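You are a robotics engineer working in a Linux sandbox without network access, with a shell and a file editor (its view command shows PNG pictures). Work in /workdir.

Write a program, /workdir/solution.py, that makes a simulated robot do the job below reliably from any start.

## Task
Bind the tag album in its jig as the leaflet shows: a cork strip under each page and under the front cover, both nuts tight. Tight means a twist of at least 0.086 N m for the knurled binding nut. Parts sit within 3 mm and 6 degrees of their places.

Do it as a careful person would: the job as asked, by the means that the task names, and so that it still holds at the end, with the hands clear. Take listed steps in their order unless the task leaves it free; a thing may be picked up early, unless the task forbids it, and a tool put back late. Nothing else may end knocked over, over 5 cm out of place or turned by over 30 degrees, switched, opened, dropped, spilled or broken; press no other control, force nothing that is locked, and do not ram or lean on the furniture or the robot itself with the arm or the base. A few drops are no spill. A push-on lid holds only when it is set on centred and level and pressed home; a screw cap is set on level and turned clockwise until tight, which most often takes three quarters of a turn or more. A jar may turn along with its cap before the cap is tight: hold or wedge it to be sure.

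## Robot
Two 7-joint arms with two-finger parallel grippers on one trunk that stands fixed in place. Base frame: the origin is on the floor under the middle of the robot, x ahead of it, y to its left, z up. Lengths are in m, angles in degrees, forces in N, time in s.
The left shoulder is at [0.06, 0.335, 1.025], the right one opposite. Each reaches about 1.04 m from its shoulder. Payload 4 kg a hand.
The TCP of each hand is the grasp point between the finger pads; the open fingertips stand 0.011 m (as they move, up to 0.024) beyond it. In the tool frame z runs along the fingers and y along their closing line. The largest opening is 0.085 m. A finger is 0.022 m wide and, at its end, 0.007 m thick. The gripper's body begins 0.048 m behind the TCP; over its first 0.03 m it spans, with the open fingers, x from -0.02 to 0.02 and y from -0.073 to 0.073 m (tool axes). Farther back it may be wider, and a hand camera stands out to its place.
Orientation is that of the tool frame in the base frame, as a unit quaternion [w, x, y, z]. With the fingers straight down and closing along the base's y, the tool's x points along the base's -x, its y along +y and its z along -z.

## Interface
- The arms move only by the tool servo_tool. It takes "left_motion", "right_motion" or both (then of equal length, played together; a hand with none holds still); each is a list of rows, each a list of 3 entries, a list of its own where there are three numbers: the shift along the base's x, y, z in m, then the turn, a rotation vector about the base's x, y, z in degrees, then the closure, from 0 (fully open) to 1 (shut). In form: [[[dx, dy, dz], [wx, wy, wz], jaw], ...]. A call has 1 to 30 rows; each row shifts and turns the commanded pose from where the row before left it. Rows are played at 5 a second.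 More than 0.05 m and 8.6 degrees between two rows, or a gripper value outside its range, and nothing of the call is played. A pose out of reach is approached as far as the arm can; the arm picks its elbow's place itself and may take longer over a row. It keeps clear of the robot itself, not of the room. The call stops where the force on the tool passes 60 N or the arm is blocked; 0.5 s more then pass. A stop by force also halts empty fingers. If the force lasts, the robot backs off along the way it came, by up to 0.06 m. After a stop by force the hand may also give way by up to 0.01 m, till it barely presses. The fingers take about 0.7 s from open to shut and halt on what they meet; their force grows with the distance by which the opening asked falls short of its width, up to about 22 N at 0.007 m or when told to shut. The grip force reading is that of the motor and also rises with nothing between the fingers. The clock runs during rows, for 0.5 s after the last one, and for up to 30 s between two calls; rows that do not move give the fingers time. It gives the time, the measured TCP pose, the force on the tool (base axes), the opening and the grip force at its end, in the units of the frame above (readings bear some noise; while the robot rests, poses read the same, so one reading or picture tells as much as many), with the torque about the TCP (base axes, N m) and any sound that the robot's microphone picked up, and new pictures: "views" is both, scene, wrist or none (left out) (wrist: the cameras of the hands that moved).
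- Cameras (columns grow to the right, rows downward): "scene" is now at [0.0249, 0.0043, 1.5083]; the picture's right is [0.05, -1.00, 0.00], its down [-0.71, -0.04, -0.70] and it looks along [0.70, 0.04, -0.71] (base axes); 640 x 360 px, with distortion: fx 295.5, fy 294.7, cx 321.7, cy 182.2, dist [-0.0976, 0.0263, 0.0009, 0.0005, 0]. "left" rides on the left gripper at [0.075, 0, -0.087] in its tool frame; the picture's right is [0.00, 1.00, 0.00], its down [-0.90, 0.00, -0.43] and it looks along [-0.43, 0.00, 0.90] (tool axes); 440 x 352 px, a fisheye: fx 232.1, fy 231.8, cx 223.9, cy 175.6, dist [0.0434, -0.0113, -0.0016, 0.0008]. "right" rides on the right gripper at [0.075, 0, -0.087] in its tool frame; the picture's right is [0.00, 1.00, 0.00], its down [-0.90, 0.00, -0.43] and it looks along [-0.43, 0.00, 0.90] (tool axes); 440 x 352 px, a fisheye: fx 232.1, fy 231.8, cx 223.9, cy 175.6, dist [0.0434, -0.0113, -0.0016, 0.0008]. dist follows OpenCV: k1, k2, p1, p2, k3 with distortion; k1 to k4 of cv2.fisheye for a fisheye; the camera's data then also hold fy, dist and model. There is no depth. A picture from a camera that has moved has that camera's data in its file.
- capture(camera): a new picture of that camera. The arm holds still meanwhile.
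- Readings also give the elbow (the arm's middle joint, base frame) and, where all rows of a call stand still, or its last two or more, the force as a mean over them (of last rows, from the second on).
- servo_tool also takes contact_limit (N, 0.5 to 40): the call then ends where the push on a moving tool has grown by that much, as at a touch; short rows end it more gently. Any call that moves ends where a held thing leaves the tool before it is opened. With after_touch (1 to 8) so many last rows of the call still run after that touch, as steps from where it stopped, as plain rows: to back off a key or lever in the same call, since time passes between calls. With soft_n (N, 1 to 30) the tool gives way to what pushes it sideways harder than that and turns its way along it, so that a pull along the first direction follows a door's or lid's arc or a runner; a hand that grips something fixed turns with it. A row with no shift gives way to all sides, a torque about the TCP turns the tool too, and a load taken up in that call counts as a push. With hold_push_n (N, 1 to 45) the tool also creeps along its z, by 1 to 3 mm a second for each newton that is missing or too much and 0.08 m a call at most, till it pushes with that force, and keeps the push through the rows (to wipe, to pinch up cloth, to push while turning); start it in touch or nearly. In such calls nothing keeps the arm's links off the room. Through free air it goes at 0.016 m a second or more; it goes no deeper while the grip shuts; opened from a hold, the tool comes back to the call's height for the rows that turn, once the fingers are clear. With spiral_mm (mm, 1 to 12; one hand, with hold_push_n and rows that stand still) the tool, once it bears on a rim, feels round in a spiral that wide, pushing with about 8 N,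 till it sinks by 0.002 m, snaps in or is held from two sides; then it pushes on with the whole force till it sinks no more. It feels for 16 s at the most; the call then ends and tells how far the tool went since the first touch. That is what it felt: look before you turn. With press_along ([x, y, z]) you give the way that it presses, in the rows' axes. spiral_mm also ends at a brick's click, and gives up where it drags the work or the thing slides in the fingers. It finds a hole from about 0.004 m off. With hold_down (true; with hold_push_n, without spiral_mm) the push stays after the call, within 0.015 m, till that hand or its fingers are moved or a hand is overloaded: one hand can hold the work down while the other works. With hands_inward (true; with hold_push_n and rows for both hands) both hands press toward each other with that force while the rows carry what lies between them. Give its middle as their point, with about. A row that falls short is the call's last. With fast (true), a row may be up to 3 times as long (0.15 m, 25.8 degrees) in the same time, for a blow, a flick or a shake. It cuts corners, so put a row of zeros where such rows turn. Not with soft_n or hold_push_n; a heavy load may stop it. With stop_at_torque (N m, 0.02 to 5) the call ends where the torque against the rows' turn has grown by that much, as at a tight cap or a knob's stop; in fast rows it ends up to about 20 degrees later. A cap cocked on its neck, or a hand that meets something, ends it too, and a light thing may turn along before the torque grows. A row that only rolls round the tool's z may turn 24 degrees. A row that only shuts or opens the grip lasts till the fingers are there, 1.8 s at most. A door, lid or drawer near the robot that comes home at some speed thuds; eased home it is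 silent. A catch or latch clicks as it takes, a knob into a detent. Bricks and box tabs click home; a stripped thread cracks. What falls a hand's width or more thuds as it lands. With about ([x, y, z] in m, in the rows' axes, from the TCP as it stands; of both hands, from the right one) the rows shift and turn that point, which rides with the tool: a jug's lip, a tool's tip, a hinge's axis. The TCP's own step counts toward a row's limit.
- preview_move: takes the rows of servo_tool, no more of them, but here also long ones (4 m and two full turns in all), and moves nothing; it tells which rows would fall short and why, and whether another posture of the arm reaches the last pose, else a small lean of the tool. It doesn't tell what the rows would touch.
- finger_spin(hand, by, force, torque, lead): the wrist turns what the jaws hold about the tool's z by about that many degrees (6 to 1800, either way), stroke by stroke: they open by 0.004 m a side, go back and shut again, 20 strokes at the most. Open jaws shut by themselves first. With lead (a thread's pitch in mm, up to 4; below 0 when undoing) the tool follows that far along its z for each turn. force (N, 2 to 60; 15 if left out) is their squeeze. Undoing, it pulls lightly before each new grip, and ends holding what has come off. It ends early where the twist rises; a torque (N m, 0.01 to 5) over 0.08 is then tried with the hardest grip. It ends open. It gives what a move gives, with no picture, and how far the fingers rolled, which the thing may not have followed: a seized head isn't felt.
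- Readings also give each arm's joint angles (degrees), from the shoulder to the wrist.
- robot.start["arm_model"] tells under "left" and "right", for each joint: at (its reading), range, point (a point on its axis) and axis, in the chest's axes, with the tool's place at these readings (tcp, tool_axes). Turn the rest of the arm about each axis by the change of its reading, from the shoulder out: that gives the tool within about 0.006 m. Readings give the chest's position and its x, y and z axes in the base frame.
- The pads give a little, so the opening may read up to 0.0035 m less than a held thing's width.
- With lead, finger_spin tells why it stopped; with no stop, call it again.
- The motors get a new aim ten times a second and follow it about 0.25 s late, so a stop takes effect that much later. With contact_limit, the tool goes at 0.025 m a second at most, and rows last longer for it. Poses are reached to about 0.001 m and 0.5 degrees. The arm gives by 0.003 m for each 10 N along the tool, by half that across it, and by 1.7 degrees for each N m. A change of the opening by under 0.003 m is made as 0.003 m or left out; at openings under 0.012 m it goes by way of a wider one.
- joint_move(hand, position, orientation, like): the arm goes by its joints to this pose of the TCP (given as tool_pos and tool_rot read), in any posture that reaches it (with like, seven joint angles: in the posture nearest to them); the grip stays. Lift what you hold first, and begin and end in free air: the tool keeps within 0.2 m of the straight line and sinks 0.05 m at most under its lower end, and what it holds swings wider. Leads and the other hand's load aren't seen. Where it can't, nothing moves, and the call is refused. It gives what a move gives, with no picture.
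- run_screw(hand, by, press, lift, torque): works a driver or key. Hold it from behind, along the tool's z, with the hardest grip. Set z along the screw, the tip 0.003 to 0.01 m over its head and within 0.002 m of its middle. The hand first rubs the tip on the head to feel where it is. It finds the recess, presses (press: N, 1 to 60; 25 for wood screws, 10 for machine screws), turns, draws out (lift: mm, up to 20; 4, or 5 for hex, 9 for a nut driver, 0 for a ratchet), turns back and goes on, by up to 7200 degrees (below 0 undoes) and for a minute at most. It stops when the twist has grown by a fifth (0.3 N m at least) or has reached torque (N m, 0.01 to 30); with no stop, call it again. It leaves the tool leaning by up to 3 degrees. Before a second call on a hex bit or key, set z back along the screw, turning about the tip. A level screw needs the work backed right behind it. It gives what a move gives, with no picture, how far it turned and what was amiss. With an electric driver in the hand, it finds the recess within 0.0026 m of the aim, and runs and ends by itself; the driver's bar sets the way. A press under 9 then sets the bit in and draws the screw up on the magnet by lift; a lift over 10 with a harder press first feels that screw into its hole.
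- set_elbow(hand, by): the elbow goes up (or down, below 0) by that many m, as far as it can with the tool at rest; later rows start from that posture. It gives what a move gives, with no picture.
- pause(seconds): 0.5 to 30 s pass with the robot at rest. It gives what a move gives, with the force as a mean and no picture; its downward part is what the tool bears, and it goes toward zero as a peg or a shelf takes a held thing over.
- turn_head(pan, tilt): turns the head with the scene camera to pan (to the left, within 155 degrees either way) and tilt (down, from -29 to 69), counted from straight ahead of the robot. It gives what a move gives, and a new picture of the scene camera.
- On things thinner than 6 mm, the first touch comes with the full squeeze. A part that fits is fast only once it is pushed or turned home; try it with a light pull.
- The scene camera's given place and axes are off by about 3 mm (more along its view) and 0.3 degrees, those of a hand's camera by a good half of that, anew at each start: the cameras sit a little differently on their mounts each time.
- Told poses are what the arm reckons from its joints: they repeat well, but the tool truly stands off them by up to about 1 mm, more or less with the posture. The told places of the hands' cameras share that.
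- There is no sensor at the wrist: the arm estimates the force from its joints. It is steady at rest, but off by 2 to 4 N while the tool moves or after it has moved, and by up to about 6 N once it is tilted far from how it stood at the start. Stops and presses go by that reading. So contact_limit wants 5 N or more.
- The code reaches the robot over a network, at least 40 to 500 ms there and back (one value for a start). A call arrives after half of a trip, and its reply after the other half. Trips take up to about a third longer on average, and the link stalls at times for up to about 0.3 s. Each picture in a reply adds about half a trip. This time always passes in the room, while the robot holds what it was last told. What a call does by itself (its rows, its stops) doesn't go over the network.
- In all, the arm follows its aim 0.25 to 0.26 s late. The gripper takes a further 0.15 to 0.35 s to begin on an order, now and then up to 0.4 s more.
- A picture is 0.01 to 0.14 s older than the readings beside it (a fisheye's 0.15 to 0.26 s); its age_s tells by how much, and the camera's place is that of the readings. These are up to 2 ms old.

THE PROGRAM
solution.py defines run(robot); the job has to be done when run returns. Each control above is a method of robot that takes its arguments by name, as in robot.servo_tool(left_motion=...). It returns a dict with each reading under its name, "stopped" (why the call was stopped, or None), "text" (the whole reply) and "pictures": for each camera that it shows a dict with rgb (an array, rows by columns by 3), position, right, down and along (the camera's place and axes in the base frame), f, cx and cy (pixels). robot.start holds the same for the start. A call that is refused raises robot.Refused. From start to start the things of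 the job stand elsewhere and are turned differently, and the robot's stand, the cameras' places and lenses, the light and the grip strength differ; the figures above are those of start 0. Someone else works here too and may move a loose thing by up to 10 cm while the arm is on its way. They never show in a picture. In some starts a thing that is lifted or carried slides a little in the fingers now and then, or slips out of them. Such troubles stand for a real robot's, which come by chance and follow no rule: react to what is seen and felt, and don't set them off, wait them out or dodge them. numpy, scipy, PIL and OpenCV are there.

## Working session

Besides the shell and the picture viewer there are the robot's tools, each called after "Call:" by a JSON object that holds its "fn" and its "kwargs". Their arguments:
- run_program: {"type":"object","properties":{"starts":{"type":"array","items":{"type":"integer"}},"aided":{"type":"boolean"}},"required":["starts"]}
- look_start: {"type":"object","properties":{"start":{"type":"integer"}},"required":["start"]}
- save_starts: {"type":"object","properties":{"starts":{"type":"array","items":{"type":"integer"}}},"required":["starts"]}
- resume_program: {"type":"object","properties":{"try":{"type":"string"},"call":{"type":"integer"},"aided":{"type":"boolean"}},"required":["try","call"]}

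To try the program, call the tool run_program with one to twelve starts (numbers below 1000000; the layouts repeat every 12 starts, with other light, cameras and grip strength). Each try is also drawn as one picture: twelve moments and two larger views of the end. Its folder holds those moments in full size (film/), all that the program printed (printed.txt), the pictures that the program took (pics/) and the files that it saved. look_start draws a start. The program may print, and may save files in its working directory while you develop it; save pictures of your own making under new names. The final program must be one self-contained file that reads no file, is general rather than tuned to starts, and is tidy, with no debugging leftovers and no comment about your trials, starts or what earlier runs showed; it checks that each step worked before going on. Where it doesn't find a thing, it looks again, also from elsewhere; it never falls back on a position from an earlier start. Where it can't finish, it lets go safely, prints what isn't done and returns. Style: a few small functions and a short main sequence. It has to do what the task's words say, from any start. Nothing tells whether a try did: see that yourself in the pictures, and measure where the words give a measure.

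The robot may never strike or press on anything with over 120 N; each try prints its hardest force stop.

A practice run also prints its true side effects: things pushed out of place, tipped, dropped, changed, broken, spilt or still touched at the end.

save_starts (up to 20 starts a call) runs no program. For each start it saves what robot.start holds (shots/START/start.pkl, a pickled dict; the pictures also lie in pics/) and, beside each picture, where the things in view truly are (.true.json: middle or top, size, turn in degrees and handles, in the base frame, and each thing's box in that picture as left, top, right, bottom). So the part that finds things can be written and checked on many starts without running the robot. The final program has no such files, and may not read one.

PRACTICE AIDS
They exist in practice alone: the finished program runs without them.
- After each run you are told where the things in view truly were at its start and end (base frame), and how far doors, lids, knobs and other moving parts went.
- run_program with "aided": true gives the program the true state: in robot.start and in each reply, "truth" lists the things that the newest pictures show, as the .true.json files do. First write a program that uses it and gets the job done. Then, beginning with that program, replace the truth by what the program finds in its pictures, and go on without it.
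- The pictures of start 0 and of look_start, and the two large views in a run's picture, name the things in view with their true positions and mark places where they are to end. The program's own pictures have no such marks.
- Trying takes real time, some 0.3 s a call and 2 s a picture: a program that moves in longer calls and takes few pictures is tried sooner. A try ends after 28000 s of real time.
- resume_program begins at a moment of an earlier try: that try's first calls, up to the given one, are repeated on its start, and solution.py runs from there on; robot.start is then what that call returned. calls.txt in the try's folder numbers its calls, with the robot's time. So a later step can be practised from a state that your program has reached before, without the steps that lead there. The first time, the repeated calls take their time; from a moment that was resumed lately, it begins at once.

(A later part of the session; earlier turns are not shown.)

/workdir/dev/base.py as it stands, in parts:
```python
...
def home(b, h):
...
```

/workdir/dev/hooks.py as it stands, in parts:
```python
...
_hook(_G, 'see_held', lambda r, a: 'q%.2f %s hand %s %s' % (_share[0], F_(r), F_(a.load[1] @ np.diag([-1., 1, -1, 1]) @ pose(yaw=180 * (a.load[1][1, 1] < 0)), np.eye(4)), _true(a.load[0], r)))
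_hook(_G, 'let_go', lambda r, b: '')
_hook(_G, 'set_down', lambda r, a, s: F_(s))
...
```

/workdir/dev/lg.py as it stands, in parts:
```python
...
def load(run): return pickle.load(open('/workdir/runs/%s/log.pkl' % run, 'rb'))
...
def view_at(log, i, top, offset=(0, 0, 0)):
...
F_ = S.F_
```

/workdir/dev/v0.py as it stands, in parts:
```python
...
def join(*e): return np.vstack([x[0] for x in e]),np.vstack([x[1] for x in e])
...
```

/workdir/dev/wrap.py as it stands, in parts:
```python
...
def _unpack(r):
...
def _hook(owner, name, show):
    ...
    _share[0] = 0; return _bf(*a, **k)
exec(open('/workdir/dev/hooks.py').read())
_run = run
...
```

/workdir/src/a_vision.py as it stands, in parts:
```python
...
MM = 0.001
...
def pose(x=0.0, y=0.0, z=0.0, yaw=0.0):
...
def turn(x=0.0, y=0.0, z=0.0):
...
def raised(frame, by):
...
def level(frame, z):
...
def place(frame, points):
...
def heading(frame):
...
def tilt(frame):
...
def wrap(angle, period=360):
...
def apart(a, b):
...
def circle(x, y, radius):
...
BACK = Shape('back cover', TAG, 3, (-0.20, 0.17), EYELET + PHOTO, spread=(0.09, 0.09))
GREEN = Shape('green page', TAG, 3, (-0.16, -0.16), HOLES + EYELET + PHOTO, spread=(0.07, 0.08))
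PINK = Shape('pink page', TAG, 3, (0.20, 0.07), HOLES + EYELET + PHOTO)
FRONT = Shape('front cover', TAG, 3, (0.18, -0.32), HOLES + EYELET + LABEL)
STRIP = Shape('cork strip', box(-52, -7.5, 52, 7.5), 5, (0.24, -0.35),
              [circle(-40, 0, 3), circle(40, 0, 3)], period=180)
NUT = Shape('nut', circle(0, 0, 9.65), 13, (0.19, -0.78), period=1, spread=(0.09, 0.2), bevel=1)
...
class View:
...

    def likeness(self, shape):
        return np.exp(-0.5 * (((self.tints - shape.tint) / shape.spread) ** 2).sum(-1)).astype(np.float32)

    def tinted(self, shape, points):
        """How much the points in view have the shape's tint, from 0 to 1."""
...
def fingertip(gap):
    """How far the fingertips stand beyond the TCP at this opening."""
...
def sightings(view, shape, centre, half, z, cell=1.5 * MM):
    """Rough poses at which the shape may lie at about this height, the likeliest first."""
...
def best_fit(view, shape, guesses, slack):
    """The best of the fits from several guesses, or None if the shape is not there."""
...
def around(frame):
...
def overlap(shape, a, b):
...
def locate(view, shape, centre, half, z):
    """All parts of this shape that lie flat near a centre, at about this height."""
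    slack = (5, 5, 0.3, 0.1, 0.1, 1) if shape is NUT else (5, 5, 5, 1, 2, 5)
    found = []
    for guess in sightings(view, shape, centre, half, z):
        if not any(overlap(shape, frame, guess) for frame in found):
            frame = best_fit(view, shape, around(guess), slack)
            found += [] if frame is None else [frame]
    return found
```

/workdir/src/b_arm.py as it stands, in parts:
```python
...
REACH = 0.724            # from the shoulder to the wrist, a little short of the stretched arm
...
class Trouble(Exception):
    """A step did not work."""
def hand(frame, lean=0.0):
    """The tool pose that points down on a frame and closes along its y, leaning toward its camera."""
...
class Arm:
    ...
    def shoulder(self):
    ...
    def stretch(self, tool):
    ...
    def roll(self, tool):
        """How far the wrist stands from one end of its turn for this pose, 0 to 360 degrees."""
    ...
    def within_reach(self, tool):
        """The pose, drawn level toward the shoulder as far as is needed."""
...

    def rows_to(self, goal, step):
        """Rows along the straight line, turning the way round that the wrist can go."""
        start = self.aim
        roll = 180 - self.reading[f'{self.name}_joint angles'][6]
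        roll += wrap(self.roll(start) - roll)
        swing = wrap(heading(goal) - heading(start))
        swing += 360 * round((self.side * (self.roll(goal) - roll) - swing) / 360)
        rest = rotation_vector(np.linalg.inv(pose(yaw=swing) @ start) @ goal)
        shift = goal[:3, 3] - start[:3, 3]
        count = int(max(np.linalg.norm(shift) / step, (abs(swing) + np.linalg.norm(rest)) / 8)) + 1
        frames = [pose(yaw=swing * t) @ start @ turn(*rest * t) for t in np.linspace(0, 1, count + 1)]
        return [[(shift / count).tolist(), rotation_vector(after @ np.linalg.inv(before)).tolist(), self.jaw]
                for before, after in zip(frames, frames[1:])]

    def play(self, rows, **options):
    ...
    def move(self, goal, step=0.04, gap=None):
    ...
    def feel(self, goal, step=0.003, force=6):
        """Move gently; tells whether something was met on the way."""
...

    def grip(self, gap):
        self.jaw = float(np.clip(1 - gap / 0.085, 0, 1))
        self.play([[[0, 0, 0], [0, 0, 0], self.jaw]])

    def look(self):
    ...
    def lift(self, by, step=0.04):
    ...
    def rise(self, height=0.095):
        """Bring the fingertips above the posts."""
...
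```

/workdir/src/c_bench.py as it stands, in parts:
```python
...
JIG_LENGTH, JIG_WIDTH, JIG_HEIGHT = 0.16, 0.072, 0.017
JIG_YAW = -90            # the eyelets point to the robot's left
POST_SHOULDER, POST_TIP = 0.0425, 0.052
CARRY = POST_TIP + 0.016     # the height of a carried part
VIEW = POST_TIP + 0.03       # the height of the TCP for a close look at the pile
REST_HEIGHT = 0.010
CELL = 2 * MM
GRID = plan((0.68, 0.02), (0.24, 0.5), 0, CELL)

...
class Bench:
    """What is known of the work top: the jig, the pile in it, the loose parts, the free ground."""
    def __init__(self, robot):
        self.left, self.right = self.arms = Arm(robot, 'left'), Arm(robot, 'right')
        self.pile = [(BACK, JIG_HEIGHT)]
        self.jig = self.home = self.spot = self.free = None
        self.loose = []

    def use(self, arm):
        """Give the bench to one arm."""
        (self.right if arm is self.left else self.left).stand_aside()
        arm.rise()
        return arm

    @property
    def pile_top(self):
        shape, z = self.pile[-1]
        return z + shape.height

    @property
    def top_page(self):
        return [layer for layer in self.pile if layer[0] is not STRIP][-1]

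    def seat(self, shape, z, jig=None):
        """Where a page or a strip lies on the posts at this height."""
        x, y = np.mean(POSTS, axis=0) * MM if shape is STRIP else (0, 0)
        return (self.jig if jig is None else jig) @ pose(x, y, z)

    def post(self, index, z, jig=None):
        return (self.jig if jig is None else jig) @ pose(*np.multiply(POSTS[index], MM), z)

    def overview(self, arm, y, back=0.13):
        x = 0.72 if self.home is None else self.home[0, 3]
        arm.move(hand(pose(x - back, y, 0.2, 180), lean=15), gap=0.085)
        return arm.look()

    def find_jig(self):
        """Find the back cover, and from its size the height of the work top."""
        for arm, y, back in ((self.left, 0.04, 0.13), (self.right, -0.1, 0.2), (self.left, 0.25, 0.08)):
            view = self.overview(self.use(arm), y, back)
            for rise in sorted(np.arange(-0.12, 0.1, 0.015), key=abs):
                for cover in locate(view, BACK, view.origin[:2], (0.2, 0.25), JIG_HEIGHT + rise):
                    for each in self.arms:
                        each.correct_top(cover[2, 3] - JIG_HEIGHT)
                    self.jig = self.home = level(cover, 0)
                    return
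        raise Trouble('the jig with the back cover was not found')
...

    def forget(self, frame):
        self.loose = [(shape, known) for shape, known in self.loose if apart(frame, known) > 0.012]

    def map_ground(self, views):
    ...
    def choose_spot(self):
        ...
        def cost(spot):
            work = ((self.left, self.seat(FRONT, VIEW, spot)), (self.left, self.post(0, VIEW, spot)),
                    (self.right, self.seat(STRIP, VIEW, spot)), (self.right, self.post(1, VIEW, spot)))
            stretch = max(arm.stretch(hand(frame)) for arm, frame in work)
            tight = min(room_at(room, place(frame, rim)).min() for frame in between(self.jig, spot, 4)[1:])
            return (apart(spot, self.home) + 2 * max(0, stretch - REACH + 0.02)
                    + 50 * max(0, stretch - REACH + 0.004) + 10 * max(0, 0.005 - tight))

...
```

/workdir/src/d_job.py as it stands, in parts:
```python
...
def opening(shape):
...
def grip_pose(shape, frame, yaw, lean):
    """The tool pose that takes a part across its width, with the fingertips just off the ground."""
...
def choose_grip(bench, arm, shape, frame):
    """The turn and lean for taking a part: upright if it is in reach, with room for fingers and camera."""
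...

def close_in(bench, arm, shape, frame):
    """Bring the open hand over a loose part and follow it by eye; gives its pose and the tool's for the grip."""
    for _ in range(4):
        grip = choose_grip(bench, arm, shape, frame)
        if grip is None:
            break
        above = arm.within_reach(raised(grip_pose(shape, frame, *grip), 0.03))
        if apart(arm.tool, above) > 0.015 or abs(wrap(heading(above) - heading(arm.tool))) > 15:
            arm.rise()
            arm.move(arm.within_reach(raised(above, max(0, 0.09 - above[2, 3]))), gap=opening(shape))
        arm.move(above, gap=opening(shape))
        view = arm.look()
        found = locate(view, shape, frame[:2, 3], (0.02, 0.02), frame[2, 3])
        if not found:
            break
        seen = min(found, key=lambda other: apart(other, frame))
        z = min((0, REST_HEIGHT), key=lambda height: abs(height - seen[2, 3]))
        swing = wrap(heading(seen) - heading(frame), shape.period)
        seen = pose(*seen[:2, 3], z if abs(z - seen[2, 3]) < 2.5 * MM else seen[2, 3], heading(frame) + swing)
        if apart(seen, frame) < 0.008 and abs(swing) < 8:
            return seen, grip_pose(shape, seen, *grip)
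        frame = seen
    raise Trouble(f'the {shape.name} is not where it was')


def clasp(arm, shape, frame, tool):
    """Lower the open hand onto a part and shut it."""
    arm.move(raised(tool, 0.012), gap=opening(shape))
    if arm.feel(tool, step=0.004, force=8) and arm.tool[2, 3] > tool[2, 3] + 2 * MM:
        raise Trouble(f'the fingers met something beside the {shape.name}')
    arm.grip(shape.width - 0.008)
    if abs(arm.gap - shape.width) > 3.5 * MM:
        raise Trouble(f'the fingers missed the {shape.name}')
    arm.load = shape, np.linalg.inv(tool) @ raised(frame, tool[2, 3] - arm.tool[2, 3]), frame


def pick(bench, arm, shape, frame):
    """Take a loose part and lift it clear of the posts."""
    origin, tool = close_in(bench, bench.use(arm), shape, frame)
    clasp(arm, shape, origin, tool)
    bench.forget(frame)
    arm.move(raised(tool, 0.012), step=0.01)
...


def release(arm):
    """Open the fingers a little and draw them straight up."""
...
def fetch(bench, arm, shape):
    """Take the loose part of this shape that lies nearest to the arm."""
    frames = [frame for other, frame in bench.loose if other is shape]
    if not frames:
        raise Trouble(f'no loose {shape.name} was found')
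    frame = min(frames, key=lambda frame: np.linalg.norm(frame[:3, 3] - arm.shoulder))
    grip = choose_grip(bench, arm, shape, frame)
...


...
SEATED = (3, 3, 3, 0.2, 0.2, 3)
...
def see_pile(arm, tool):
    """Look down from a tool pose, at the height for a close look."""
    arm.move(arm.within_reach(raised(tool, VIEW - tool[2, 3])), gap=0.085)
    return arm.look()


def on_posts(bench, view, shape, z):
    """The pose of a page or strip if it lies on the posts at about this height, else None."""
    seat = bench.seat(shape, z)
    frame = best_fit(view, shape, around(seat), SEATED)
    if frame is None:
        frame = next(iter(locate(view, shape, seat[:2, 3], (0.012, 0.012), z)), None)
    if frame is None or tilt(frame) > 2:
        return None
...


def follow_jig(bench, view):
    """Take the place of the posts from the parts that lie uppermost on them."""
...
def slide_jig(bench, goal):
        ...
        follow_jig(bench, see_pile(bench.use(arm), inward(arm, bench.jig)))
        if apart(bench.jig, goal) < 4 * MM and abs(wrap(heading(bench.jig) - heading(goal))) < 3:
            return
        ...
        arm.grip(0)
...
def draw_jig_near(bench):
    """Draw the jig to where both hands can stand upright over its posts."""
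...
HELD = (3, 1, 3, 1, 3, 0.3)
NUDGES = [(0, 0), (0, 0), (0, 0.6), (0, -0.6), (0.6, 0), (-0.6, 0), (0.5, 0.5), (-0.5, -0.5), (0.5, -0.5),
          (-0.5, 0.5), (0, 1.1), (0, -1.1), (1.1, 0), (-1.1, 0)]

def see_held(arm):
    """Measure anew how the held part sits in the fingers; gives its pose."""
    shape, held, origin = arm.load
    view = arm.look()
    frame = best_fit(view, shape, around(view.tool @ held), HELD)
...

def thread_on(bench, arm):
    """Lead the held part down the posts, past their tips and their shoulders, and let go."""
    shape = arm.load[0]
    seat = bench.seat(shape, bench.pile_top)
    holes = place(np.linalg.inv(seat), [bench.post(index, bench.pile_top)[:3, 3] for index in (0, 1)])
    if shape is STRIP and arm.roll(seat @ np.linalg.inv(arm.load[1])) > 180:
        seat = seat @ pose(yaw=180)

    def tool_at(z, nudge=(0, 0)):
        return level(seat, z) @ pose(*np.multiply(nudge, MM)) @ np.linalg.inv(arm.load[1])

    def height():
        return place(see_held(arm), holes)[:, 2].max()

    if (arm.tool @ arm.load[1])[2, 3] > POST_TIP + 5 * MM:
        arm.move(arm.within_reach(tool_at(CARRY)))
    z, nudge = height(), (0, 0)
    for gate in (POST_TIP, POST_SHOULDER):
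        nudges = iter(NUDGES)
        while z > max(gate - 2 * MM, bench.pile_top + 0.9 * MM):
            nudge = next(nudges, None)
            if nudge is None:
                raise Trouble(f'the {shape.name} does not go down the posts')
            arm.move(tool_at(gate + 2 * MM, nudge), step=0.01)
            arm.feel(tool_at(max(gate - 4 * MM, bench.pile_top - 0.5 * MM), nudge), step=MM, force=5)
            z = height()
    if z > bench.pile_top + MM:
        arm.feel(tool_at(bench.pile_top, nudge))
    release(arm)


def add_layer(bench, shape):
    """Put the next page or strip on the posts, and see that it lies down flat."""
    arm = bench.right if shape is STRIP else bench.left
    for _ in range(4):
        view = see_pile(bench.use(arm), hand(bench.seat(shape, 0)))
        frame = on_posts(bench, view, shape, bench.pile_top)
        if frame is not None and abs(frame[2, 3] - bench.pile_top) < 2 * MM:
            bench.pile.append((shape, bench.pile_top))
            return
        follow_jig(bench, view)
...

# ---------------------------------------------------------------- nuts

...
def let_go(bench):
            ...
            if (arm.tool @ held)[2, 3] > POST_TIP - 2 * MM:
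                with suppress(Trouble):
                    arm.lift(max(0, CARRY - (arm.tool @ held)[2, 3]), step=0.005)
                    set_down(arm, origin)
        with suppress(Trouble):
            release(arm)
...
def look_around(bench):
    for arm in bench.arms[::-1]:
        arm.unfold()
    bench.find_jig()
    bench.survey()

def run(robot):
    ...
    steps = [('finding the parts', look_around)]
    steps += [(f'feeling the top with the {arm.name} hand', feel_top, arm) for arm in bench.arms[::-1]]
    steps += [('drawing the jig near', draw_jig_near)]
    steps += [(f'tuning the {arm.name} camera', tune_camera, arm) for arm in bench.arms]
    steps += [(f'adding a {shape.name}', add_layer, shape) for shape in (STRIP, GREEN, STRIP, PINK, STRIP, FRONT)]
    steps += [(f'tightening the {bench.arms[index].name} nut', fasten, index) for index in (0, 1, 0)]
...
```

View /workdir/pics/nut.png

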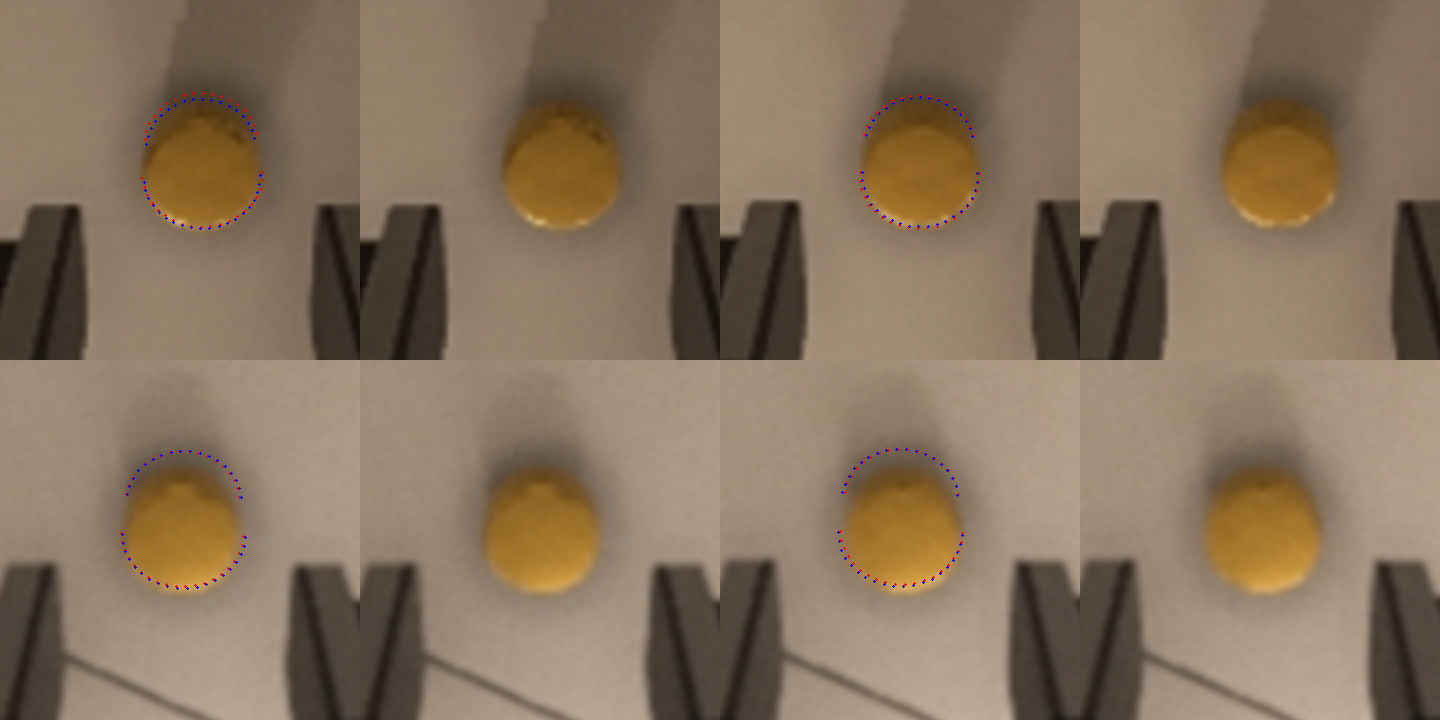

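```bash
cd /workdir && cat > dev/thr.py <<'EOF'
import sys, re
for run in sys.argv[1:]:
    print('==', run)
    seq = []
    for l in open('/workdir/runs/%s/trace.txt' % run):
        m = re.search(r'see_held q(\S+) \[\S+ \S+ (\S+) y\S+ t(\S+)\] hand \[(\S+) (\S+) (\S+) \| (\S+) (\S+)', l)
        if m: seq.append('%s' % m.group(2) + ('(q%s)' % m.group(1) if float(m.group(1)) < .8 else '') + ('(t%s)' % m.group(3) if float(m.group(3)) > 1.5 else ''))
        if re.search('feel (left|right) True', l) and seq: seq.append('!')
        if 'left the tool' in l and 'TROUBLE' not in l: seq.append('DROP')
        if 'STEP add_layer' in l: print(l.split('add_layer')[1].strip(), ' '.join(seq)); seq = []
EOF
python3 dev/thr.py 012_start13 012_start14; grep -h "choose_spot\|on_posts back" runs/012_start1[34]/trace.txt | cut -c1-130; awk '/#295 /,/#367 /' runs/012_start14/trace.txt | cut -c1-160
```

```text
== 012_start13
['cork strip'] True 65.2 47.8 41.3 39.4(q0.77)
['green page'] True 67.1 47.8 ! 42.4 42.6 ! 42.7 ! 43.0 ! 42.7 38.5
['cork strip'] True 68.6 48.1 41.4 ! 42.1 ! 41.9 ! 41.8 42.6 ! 43.4 ! 43.5 38.7 !
['pink page'] True 68.0 48.5 38.6
['cork strip'] True 65.1 48.2 41.1(q0.77) 40.8 41.6(q0.77) 37.4
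['front cover'] True 67.7 48.1 42.5 41.0
== 012_start14
['cork strip'] True 66.0 48.2 41.6 ! 41.7 41.7 41.7 41.7 38.6
['green page'] True 67.2 48.1 ! 42.3 ! 42.0 38.2
['cork strip'] True 67.4 49.0 ! 41.7 41.7 41.8 ! 42.3 ! 42.0 38.5
['pink page'] True 66.5 47.5 ! 42.5 ! 42.6 ! 42.6 38.5
['cork strip'] True 66.5 48.1 42.1 ! 42.3 ! 43.1 ! 43.2 ! 42.8 ! 42.1 ! 42.5 ! 41.9 ! 42.1 44.4(t2.26) 44.1 37.4(q0.79)
['front cover'] True 67.7 48.3 42.4 42.4 42.5 41.2
#35 70s choose_spot [645.2 -5.9 0.0 y-90.00 t0.00]
#71 122s on_posts back cover q0.99 [724.8 7.7 18.3 y-89.93 t0.02] true 725 10 17 y-90 t0
#82 141s on_posts back cover q0.98 [645.7 -5.0 17.5 y-89.53 t0.01] true 646 -3 17 y-90 t0
#86 144s on_posts back cover q0.98 [645.9 -5.3 17.8 y-89.62 t0.04] true 646 -3 17 y-90 t0
#90 152s on_posts back cover q0.98 [646.6 -1.6 17.8 y-89.70 t0.06] true 646 -3 17 y-90 t0
#95 160s on_posts back cover q0.97 [647.3 -5.5 18.2 y-89.69 t0.04] true 646 -3 17 y-90 t0
#99 168s on_posts back cover q0.97 [645.0 -0.4 18.1 y-89.76 t0.06] true 646 -3 17 y-90 t0
#103 172s on_posts back cover q0.98 [646.2 -2.6 17.1 y-89.77 t0.01] true 646 -3 17 y-90 t0
#140 222s on_posts back cover q0.98 [646.3 -3.9 17.0 y-89.99 t0.02] true 646 -4 17 y-90 t0
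#35 71s choose_spot [644.7 -8.5 0.0 y-90.00 t0.00]
#71 122s on_posts back cover q0.97 [725.4 11.4 19.4 y-90.07 t0.02] true 725 10 17 y-90 t0
#82 141s on_posts back cover q0.99 [646.9 -8.8 19.4 y-89.79 t0.04] true 647 -10 17 y-90 t0
#86 145s on_posts back cover q0.98 [647.0 -8.8 19.2 y-89.77 t0.03] true 647 -10 17 y-90 t0
#90 153s on_posts back cover q0.97 [644.8 -11.7 19.5 y-89.89 t0.05] true 647 -10 17 y-90 t0
#95 161s on_posts back cover q0.99 [647.2 -11.3 15.8 y-89.71 t0.02] true 647 -10 17 y-90 t0
#99 170s on_posts back cover q0.98 [646.0 -11.4 15.6 y-89.72 t0.03] true 647 -10 17 y-90 t0
#103 174s on_posts back cover q0.99 [646.6 -11.3 17.3 y-89.72 t0.00] true 647 -10 17 y-90 t0
#156 243s on_posts back cover q0.99 [645.4 -9.7 17.0 y-89.92 t0.02] true 646 -10 17 y-90 t0
#295 431s on_posts cork strip q0.71 None 
#295 431s on_posts pink page q0.99 [646.8 -10.1 32.6 y-89.62 t0.08] true 647 -10 33 y-90 t0
#300 437s close_in cork strip [684.5 -220.5 10.0 y13.47 t0.00] true 685 -219 10 y13 t0 tool [684.5 -220.5 34.2 y-166.53 t0.00]
#302 440s feel right False off [0.27 0.70 0.26 | 0.15 -0.33 -0.08] F [1.5, -0.6, 0.7]
#303 442s clasp gap 0.0147
#308 448s see_held q1.00 [666.8 -20.6 66.5 y90.15 t0.37] hand [-0.73 -0.30 25.58 | -0.08 0.36 0.17] true 667 -19 68 y90 t0
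#310 452s feel right False off [0.02 -0.30 0.67 | -0.16 -0.04 -0.10] F [0.6, 0.0, 0.2]
#312 453s see_held q1.00 [667.0 -20.1 48.1 y90.56 t0.30] hand [-0.63 0.03 25.40 | -0.20 0.49 0.09] true 667 -19 49 y91 t0
#314 456s feel right False off [-0.07 -0.34 -3.31 | -0.29 0.08 -0.18] F [0.0, -0.2, 4.6]
#316 458s see_held q0.85 [666.6 -20.1 42.1 y90.58 t0.52] hand [-0.75 -0.14 25.09 | -0.28 0.78 0.07] true 667 -19 43 y91 t0
#318 461s feel right True off [-0.34 -0.05 -3.82 | -0.03 -0.11 -0.12] F [0.2, -1.1, 0.9]
#320 462s see_held q0.88 [667.3 -20.2 42.3 y90.66 t0.52] hand [-0.78 0.27 25.07 | -0.43 0.30 -0.09] true 667 -19 43 y91 t0
#322 466s feel right True off [-0.22 0.28 -3.43 | -0.02 -0.11 0.21] F [1.4, -0.4, 1.0]
#324 467s see_held q0.84 [666.2 -19.9 43.1 y90.09 t1.33] hand [-0.46 -0.13 23.90 | -0.45 1.73 -0.02] true 666 -19 43 y90 t0
#326 470s feel right True off [-0.05 -0.13 -5.32 | -0.21 0.03 -0.28] F [0.7, -0.6, 0.0]
#328 471s see_held q0.88 [667.6 -20.1 43.2 y90.68 t0.68] hand [-0.56 -0.01 24.52 | -0.42 1.04 -0.03] true 668 -19 43 y91 t1
#330 474s feel right True off [-0.59 0.21 -4.59 | -0.09 -0.09 0.27] F [0.6, -0.9, 0.7]
#332 476s see_held q0.87 [667.2 -20.0 42.8 y90.17 t0.71] hand [-0.73 -0.04 24.95 | -0.44 0.44 -0.09] true 667 -19 43 y90 t1
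#334 479s feel right True off [0.65 0.07 -3.56 | -0.11 -0.05 0.21] F [-0.8, -0.1, 0.9]
#336 481s see_held q0.85 [666.6 -20.0 42.1 y90.11 t0.46] hand [-0.80 -0.45 24.86 | -0.34 0.94 -0.03] true 667 -19 43 y90 t0
#338 485s feel right True off [-0.87 0.20 -4.04 | 0.06 0.21 -0.14] F [0.6, -1.1, -0.1]
#340 486s see_held q0.85 [667.3 -19.9 42.5 y90.59 t0.42] hand [-0.60 0.19 25.00 | -0.36 0.48 -0.10] true 667 -19 43 y90 t1
#342 490s feel right True off [0.66 0.34 -3.71 | 0.05 0.07 -0.21] F [1.0, -0.2, 0.4]
#344 491s see_held q0.90 [667.0 -19.9 41.9 y90.48 t0.36] hand [-0.75 -0.51 25.40 | -0.27 0.74 0.00] true 667 -19 43 y90 t0
#346 495s feel right True off [-0.53 0.19 -3.21 | 0.14 0.18 -0.10] F [0.6, -0.9, 0.0]
#348 496s see_held q0.87 [668.0 -19.9 42.1 y90.59 t0.21] hand [-0.89 -0.00 25.12 | -0.40 0.36 -0.10] true 668 -19 43 y90 t0
#350 499s feel right False off [0.23 -0.18 -3.39 | -0.08 -0.13 -0.12] F [-0.3, -0.6, 4.4]
#352 500s see_held q0.85 [666.4 -19.1 44.4 y90.46 t2.26] hand [0.30 0.12 22.60 | -0.36 2.74 0.02] true 666 -19 43 y90 t0
#354 504s feel right False off [0.45 0.39 -3.64 | -0.03 0.47 -0.01] F [0.4, 0.7, 5.9]
#356 505s see_held q0.87 [666.2 -19.7 44.1 y90.50 t1.47] hand [-0.27 0.18 20.61 | -0.30 3.74 -0.10] true 666 -19 39 y91 t3
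#358 509s feel right False off [0.30 -0.10 -1.38 | -0.13 -0.15 -0.12] F [0.4, -0.1, 2.9]
#360 510s see_held q0.79 [667.8 -21.8 37.4 y90.61 t1.28] hand [-2.14 0.04 23.13 | -0.27 2.77 -0.20] true 668 -19 36 y91 t1
#361 512s feel right False off [-1.51 -0.04 -1.03 | -0.09 -0.31 0.10] F [-1.1, -2.4, 5.4]
#367 518s on_posts cork strip q0.94 [667.7 -20.1 34.9 y-89.88 t0.02] true 667 -19 28 y90 t0
```

```bash
cd /workdir && python3 - <<'EOF'
def edit(path, *pairs):
    s = open(path).read()
    for old, new in pairs:
        if isinstance(old, tuple):
            i = s.index(old[0]); j = s.index(old[1], i) if old[1] else len(s)
            s = s[:i] + new + s[j:]
        else:
            assert s.count(old) == 1, (path, old, s.count(old))
            s = s.replace(old, new)
    open(path, 'w').write(s)
open('/workdir/dev/ed.py', 'w').write('''def edit(path, *pairs):
    s = open(path).read()
    for old, new in pairs:
        if isinstance(old, tuple):
            i = s.index(old[0]); j = s.index(old[1], i) if old[1] else len(s)
            s = s[:i] + new + s[j:]
        else:
            assert s.count(old) == 1, (path, old, s.count(old))
            s = s.replace(old, new)
    open(path, 'w').write(s)
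''')

edit('src/a_vision.py',
 ("    slack = (5, 5, 0.3, 0.1, 0.1, 1) if shape is NUT else (5, 5, 5, 1, 2, 5)", "    slack = (5, 5, 3, 0.1, 0.1, 1) if shape is NUT else (5, 5, 5, 1, 2, 5)"),
 ('''    def likeness(self, shape):''', '''    def at_height(self, frame, z):
        """The level pose at this height that lies on the same line of sight."""
        ray = frame[:3, 3] - self.origin
        return pose(*self.origin + ray * (z - self.origin[2]) / ray[2], heading(frame))

    def likeness(self, shape):'''))

edit('src/b_arm.py',
 ('''    def rows_to(self, goal, step):
        """Rows along the straight line, turning the way round that the wrist can go."""
        start = self.aim
''', '''    def leaned(self, tool):
        """The pose, tilted about the TCP toward the shoulder as far as is needed."""
        x, y = self.shoulder[:2] - tool[:2, 3]
        axis = np.array([-y, x, 0]) @ tool[:3, :3] / np.hypot(x, y)
        lean = next((lean for lean in range(25) if self.stretch(tool @ turn(*axis * lean)) <= REACH), 25)
        return self.within_reach(tool @ turn(*axis * lean))

    def rows_to(self, goal, step):
        """Rows along the straight line, turning the way round that the wrist can go."""
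        start = self.aim
'''),
 ('''    def grip(self, gap):''', '''    def rub(self, tool):
        """Sweep a small star round a pose while sinking from just under it, to bring holes over posts."""
        rows = []
        for corner in range(8):
            angle, radius = np.radians(90 + 154 * corner), 1.5 * MM * (corner < 7)
            goal = tool @ pose(radius * np.cos(angle), radius * np.sin(angle), (0.5 + 0.12 * corner) * MM)
            rows += self.rows_to(goal, step=1.2 * MM)
            self.aim = goal
        if self.play(rows):
            self.aim = self.tool

    def grip(self, gap):'''))

edit('src/c_bench.py',
 (("        self.loose = []\n        for shape in {GREEN", "    def forget("), '''        self.loose = []
        for shape in self.missing():
            for view in views:
                for frame in locate(view, shape, view.origin[:2], (0.18, 0.19), 0 if shape is NUT else 7 * MM):
                    if not self.on_jig(view.at_height(frame, self.pile_top)):
                        self.remember(view, shape, view.at_height(frame, 0) if shape is NUT else frame)
                for frame in locate(view, shape, self.jig[:2, 3], (0.06, 0.1), self.pile_top):
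                    if self.astray(shape, view.at_height(frame, self.pile_top)):
                        self.remember(view, shape, view.at_height(frame, self.pile_top) if shape is NUT else frame)
        self.map_ground(views)

    def missing(self):
        """The shapes of the parts that are still to come, the larger first."""
        return [shape for shape in (FRONT, GREEN, PINK, STRIP) if shape in LAYERS[len(self.pile):]] + [NUT]

    def on_jig(self, frame):
        x, y, _ = np.abs(place(np.linalg.inv(self.jig), frame[:3, 3]))
        return x < JIG_LENGTH / 2 and y < JIG_WIDTH / 2

    def astray(self, shape, frame):
        """Whether a part lies on the jig, but not on its posts."""
        if shape is NUT:
            away = min(apart(frame, self.post(index, 0)) for index in (0, 1))
            return self.on_jig(frame) and len(self.pile) == len(LAYERS) and away > 0.01
        seat = self.seat(shape, 0)
        askew = abs(wrap(heading(frame) - heading(seat), shape.period)) > 6
        return self.on_jig(frame) and (askew or apart(frame, seat) > 0.005)

    def remember(self, view, shape, frame):
        """List a loose part, unless it is a button on the green page, a piece of the cover or a print on the leaflet."""
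        ring = place(frame, np.c_[circle(0, 0, 14), np.zeros(56)] * MM)
        ahead, aside = frame[:2, 3] - self.home[:2, 3]
        if (shape is NUT and view.tinted(GREEN, ring) > 0.2) or (ahead > 0.06 and abs(aside) < 0.3):
            return
        for other, known in self.loose:
            if (other is shape or (other, shape) == (FRONT, STRIP)) and overlap(other, known, frame):
                return
        self.loose.append((shape, frame))

'''),
 ("REST_HEIGHT = 0.010\n", "REST_HEIGHT = 0.010\nLAYERS = (BACK, STRIP, GREEN, STRIP, PINK, STRIP, FRONT)\n"),
 ("50 * max(0, stretch - REACH + 0.004)", "50 * max(0, stretch - REACH + 0.005)"))

edit('src/d_job.py',
 (("def close_in(", "def pick("), '''def close_in(bench, arm, shape, frame):
    """Bring the open hand over a loose part and follow it by eye; gives its pose and the tool's for the grip."""
    for _ in range(4):
        grip = choose_grip(bench, arm, shape, frame)
        if grip is None:
            break
        tool = grip_pose(shape, frame, *grip)
        arm.move(arm.within_reach(raised(tool, max(0.03, VIEW + 0.006 - tool[2, 3]))), gap=opening(shape))
        view = arm.look()
        found = locate(view, shape, frame[:2, 3], (0.02, 0.02), frame[2, 3])
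        if not found:
            break
        seen = min(found, key=lambda other: apart(other, frame))
        seen = seen @ pose(yaw=shape.period * round((heading(frame) - heading(seen)) / shape.period))
        z = min((0, REST_HEIGHT, bench.pile_top), key=lambda height: abs(height - seen[2, 3]))
        if tilt(seen) < 3 and abs(z - seen[2, 3]) < (6 if shape is NUT else 2.5) * MM:
            seen = view.at_height(seen, z)
        if apart(seen, frame) < 0.008 and abs(wrap(heading(seen) - heading(frame))) < 8:
            return seen, grip_pose(shape, seen, *grip)
        frame = seen
    raise Trouble(f'the {shape.name} is not where it was')


def clasp(arm, shape, frame, tool):
    """Lower the open hand onto a part and shut it."""
    met = arm.feel(raised(tool, 0.018), step=0.005, force=8) or arm.feel(tool, step=0.004, force=8)
    if met and arm.tool[2, 3] > tool[2, 3] + 2 * MM:
        raise Trouble(f'the fingers met something beside the {shape.name}')
    arm.grip(shape.width - 0.008)
    if abs(arm.gap - shape.width) > 3.5 * MM:
        raise Trouble(f'the fingers missed the {shape.name}')
    arm.load = shape, np.linalg.inv(tool) @ raised(frame, tool[2, 3] - arm.tool[2, 3]), frame


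'''),
 ("    arm.move(arm.within_reach(raised(tool, VIEW - tool[2, 3])), gap=0.085)", "    arm.move(arm.leaned(raised(tool, VIEW - tool[2, 3])), gap=0.085)"),
 ('''    frame = best_fit(view, shape, around(seat), SEATED)
    if frame is None:
        frame = next(iter(locate(view, shape, seat[:2, 3], (0.012, 0.012), z)), None)
''', '''    guesses = [seat, *sightings(view, shape, seat[:2, 3], (0.015, 0.015), z)]
    frame = best_fit(view, shape, [guess for near in guesses for guess in around(near)], SEATED)
'''),
 ("apart(bench.jig, goal) < 4 * MM", "apart(bench.jig, goal) < 5 * MM"),
 (("NUDGES = [", "\n\n\ndef see_held"), "TRIES_AT_GATE = 5"),
 (("def thread_on(", "# ---------------------------------------------------------------- nuts"), '''def thread_on(bench, arm):
    """Lead the held part down the posts, past their tips and their shoulders, and let go."""
    shape = arm.load[0]
    seat = bench.seat(shape, bench.pile_top)
    holes = place(np.linalg.inv(seat), [bench.post(index, bench.pile_top)[:3, 3] for index in (0, 1)])
    if shape is STRIP and arm.roll(seat @ np.linalg.inv(arm.load[1])) > 180:
        seat = seat @ pose(yaw=180)

    def tool_at(z):
        return level(seat, z) @ np.linalg.inv(arm.load[1])

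    arm.move(arm.within_reach(tool_at(CARRY)))
    see_held(arm)
    arm.move(tool_at(POST_TIP + 3 * MM), step=0.01)
    for gate in (POST_TIP, POST_SHOULDER):
        for _ in range(TRIES_AT_GATE):
            arm.feel(tool_at(max(gate - 3.5 * MM, bench.pile_top - 0.7 * MM)), step=1.5 * MM, force=5)
            z = place(see_held(arm), holes)[:, 2].max()
            if z < max(gate - 2 * MM, bench.pile_top + 0.9 * MM):
                break
            arm.rub(tool_at(z))
        if z > max(gate - 2 * MM, bench.pile_top + 2.5 * MM):
            raise Trouble(f'the {shape.name} does not go down the posts')
    if z > bench.pile_top + MM:
        arm.feel(tool_at(bench.pile_top))
    release(arm)


def coax_down(bench, arm, shape):
    """Work a part that hangs on the posts down with the shut fingertips."""
    def fingers_at(z):
        return hand(bench.seat(STRIP, z + shape.height + fingertip(0)))

    arm.move(fingers_at(POST_TIP + 8 * MM), gap=0)
    for _ in range(TRIES_AT_GATE):
        arm.feel(fingers_at(bench.pile_top - 0.5 * MM), step=1.5 * MM, force=5)
        z = arm.tool[2, 3] - fingertip(0) - shape.height
        if z < bench.pile_top + MM:
            break
        arm.rub(fingers_at(z))
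    arm.lift(0.02)


def hangs_on_posts(bench, view, shape):
    """Whether a part of this tint shows all along the line of the posts, above the pile."""
    spots = [(x, y, 0) for x in (-37, -23, -8, 10, 28, 43, 57) for y in (16, 20)]
    points = place(raised(bench.jig, POST_SHOULDER + shape.height), np.multiply(spots, MM))
    return view.tinted(shape, points) > 0.25


def add_layer(bench, shape):
    """Put the next page or strip on the posts, and see that it lies down flat."""
    arm = bench.right if shape is STRIP else bench.left
    for _ in range(4):
        view = see_pile(bench.use(arm), hand(bench.seat(shape, 0)))
        frame = on_posts(bench, view, shape, bench.pile_top)
        if frame is not None and abs(frame[2, 3] - bench.pile_top) < 2.2 * MM and not bench.astray(shape, frame):
            bench.pile.append((shape, bench.pile_top))
            return
        if bench.threaded:
            bench.threaded = False
            coax_down(bench, arm, shape)
            continue
        if not any(other is shape and bench.on_jig(known) for other, known in bench.loose):
            follow_jig(bench, view)
        if apart(bench.jig, bench.spot) > 0.01 or abs(wrap(heading(bench.jig) - JIG_YAW)) > 8:
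            draw_jig_near(bench)
            continue
        fetch(bench, arm, shape)
        thread_on(bench, arm)
    raise Trouble(f'the {shape.name} does not lie on the pile')


'''),
 ('''    steps += [(f'feeling the top with the {arm.name} hand', feel_top, arm) for arm in bench.arms[::-1]]
''', '''    for arm in bench.arms[::-1]:
        steps += [(f'feeling the top with the {arm.name} hand', feel_top, arm),
                  (f'tuning the {arm.name} camera', tune_camera, arm)]
'''),
 ("for shape in (STRIP, GREEN, STRIP, PINK, STRIP, FRONT)]", "for shape in LAYERS[1:]]"),
 ('''        with suppress(Trouble):
            release(arm)
            arm.rise()
''', '''        if arm.load is not None or arm.aim[2, 3] < VIEW - 5 * MM:
            with suppress(Trouble):
                release(arm)
                arm.rise()
'''))
EOF
grep -n "threaded\|hangs_on" src/*.py
```

```text
src/d_job.py:292:def hangs_on_posts(bench, view, shape):
src/d_job.py:308:        if bench.threaded:
src/d_job.py:309:            bench.threaded = False
```

```bash
cd /workdir && python3 - <<'EOF'
import sys; sys.path.insert(0, 'dev')
from ed import edit
edit('src/d_job.py',
 (("def hangs_on_posts(", "def add_layer("), ''),
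 ("    arm.move(tool_at(POST_TIP + 3 * MM), step=0.01)\n", "    bench.threaded = True\n    arm.move(tool_at(POST_TIP + 3 * MM), step=0.01)\n"),
 ("            bench.pile.append((shape, bench.pile_top))\n", "            bench.pile.append((shape, bench.pile_top))\n            bench.threaded = False\n"),
 ("    frame = min(frames, key=lambda frame: np.linalg.norm(frame[:3, 3] - arm.shoulder))", "    frame = min(frames, key=lambda frame: np.linalg.norm(frame[:3, 3] - arm.shoulder) - bench.on_jig(frame))"),
 ('"""Take the loose part of this shape that lies nearest to the arm."""', '"""Take a loose part of this shape: one that has strayed onto the jig, else the nearest."""'))
edit('src/c_bench.py', ("        self.loose = []\n\n    def use(", "        self.loose = []\n        self.threaded = False     # whether the next layer may have been left somewhere on the posts\n\n    def use("))
edit('dev/hooks.py', ("_hook(_G, 'let_go'", "_hook(Arm, 'rub', lambda r, a, t: 'off %s F %s' % (F_(a.tool, t), a.reading[a.name + '_ft_force']))\n_hook(_G, 'coax_down', lambda r, b, a, s: '')\n_hook(_G, 'let_go'"))
edit('dev/thr.py', ("        if 'left the tool'", "        if 's rub off' in l: seq.append('~')\n        if 'coax_down' in l: seq.append('COAX')\n        if 'left the tool'"))
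EOF
dev/build.sh "" && cd dev && cat > t8.py <<'EOF'
from lg import *
import time
# the survey's perception on logged pictures
class R: start = None
def bench_for(log, top, jig, home, pile):
    R.start = S._unpack(log[0][2]); b = Bench(R); b.jig, b.home = jig, home
    for s in LAYERS[1:pile]: b.pile.append((s, b.pile_top))
    return b
def survey(run, end, jig, home, pile, offs):
    log = load(run); caps = [i for i in range(end + 1) if log[i][0] == 'capture'][-4:]
    b = bench_for(log, .8007, jig, home, pile)
    views = iter([view_at(log, i, .8007, offs[log[i][1]['camera']]) for i in caps])
    b.use = lambda a: a; b.overview = lambda *a: next(views)
    S._rec = type('X', (), dict(log=[0], clock=0, truth=None)); S._out = sys.stdout
    t = time.time(); b.survey(); print('   %.1fs' % (time.time() - t))
o12 = dict(left=(1.34, .25, .1), right=(-1.79, -1.52, -2.87))
survey('012_start12', 19, pose(.724, .01, 0, -90), pose(.724, .01, 0, -90), 1, dict(left=(0,0,0), right=(0,0,0)))
for e in (359, 463, 489, 516): survey('012_start12', e, pose(.648, -.001, 0, -89.2), pose(.724, .01, 0, -90), 7, o12)
survey('012_start12', 516, pose(.648, -.001, 0, -89.2), pose(.724, .01, 0, -90), 7, o12)
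o13 = dict(left=(-1.84, -.32, .82), right=(-2.55, 1.13, 1.17))
for e in (424, 448): survey('012_start13', e, pose(.6467, -.003, 0, -89.9), pose(.725, .01, 0, -90), 7, o13)
log = load('012_start12'); b = bench_for(log, .8006, pose(.6419, -.0023, 0, -90), None, 1)
for i in (90, 94, 98): S.on_posts(b, view_at(log, i, .8006), BACK, JIG_HEIGHT)
EOF
python3 t8.py
```

```text
#0 0s survey jig [724.0 10.0 0.0 y-90.00 t0.00] fro[705 274 9 y174] gre[713 359 8 y174] pin[697 190 7 y174] cor[734 -214 7 y176] cor[737 -169 5 y176] cor[730 -258 7 y176] nut[632 111 0 y0] nut[639 42 0 y0]
   10.9s
#0 0s survey jig [648.0 -1.0 0.0 y-89.20 t0.00] nut[637 -117 0 y0] nut[642 112 0 y0]
   1.5s
#0 0s survey jig [648.0 -1.0 0.0 y-89.20 t0.00] nut[641 -124 0 y0]
   1.7s
#0 0s survey jig [648.0 -1.0 0.0 y-89.20 t0.00] nut[661 -217 0 y0]
   1.5s
#0 0s survey jig [648.0 -1.0 0.0 y-89.20 t0.00] nut[661 -217 0 y0]
   1.5s
#0 0s survey jig [648.0 -1.0 0.0 y-89.20 t0.00] nut[661 -217 0 y0]
   1.5s
#0 0s survey jig [646.7 -3.0 0.0 y-89.90 t0.00] nut[738 117 0 y0]
   1.6s
#0 0s survey jig [646.7 -3.0 0.0 y-89.90 t0.00] nut[738 117 0 y0]
   1.4s
#0 0s on_posts back cover q0.98 [647.0 0.3 17.5 y-89.25 t0.06] 
#0 0s on_posts back cover q0.98 [647.0 0.1 17.9 y-89.20 t0.04] 
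#0 0s on_posts back cover q0.97 [646.0 -2.4 18.2 y-89.26 t0.01] 
```

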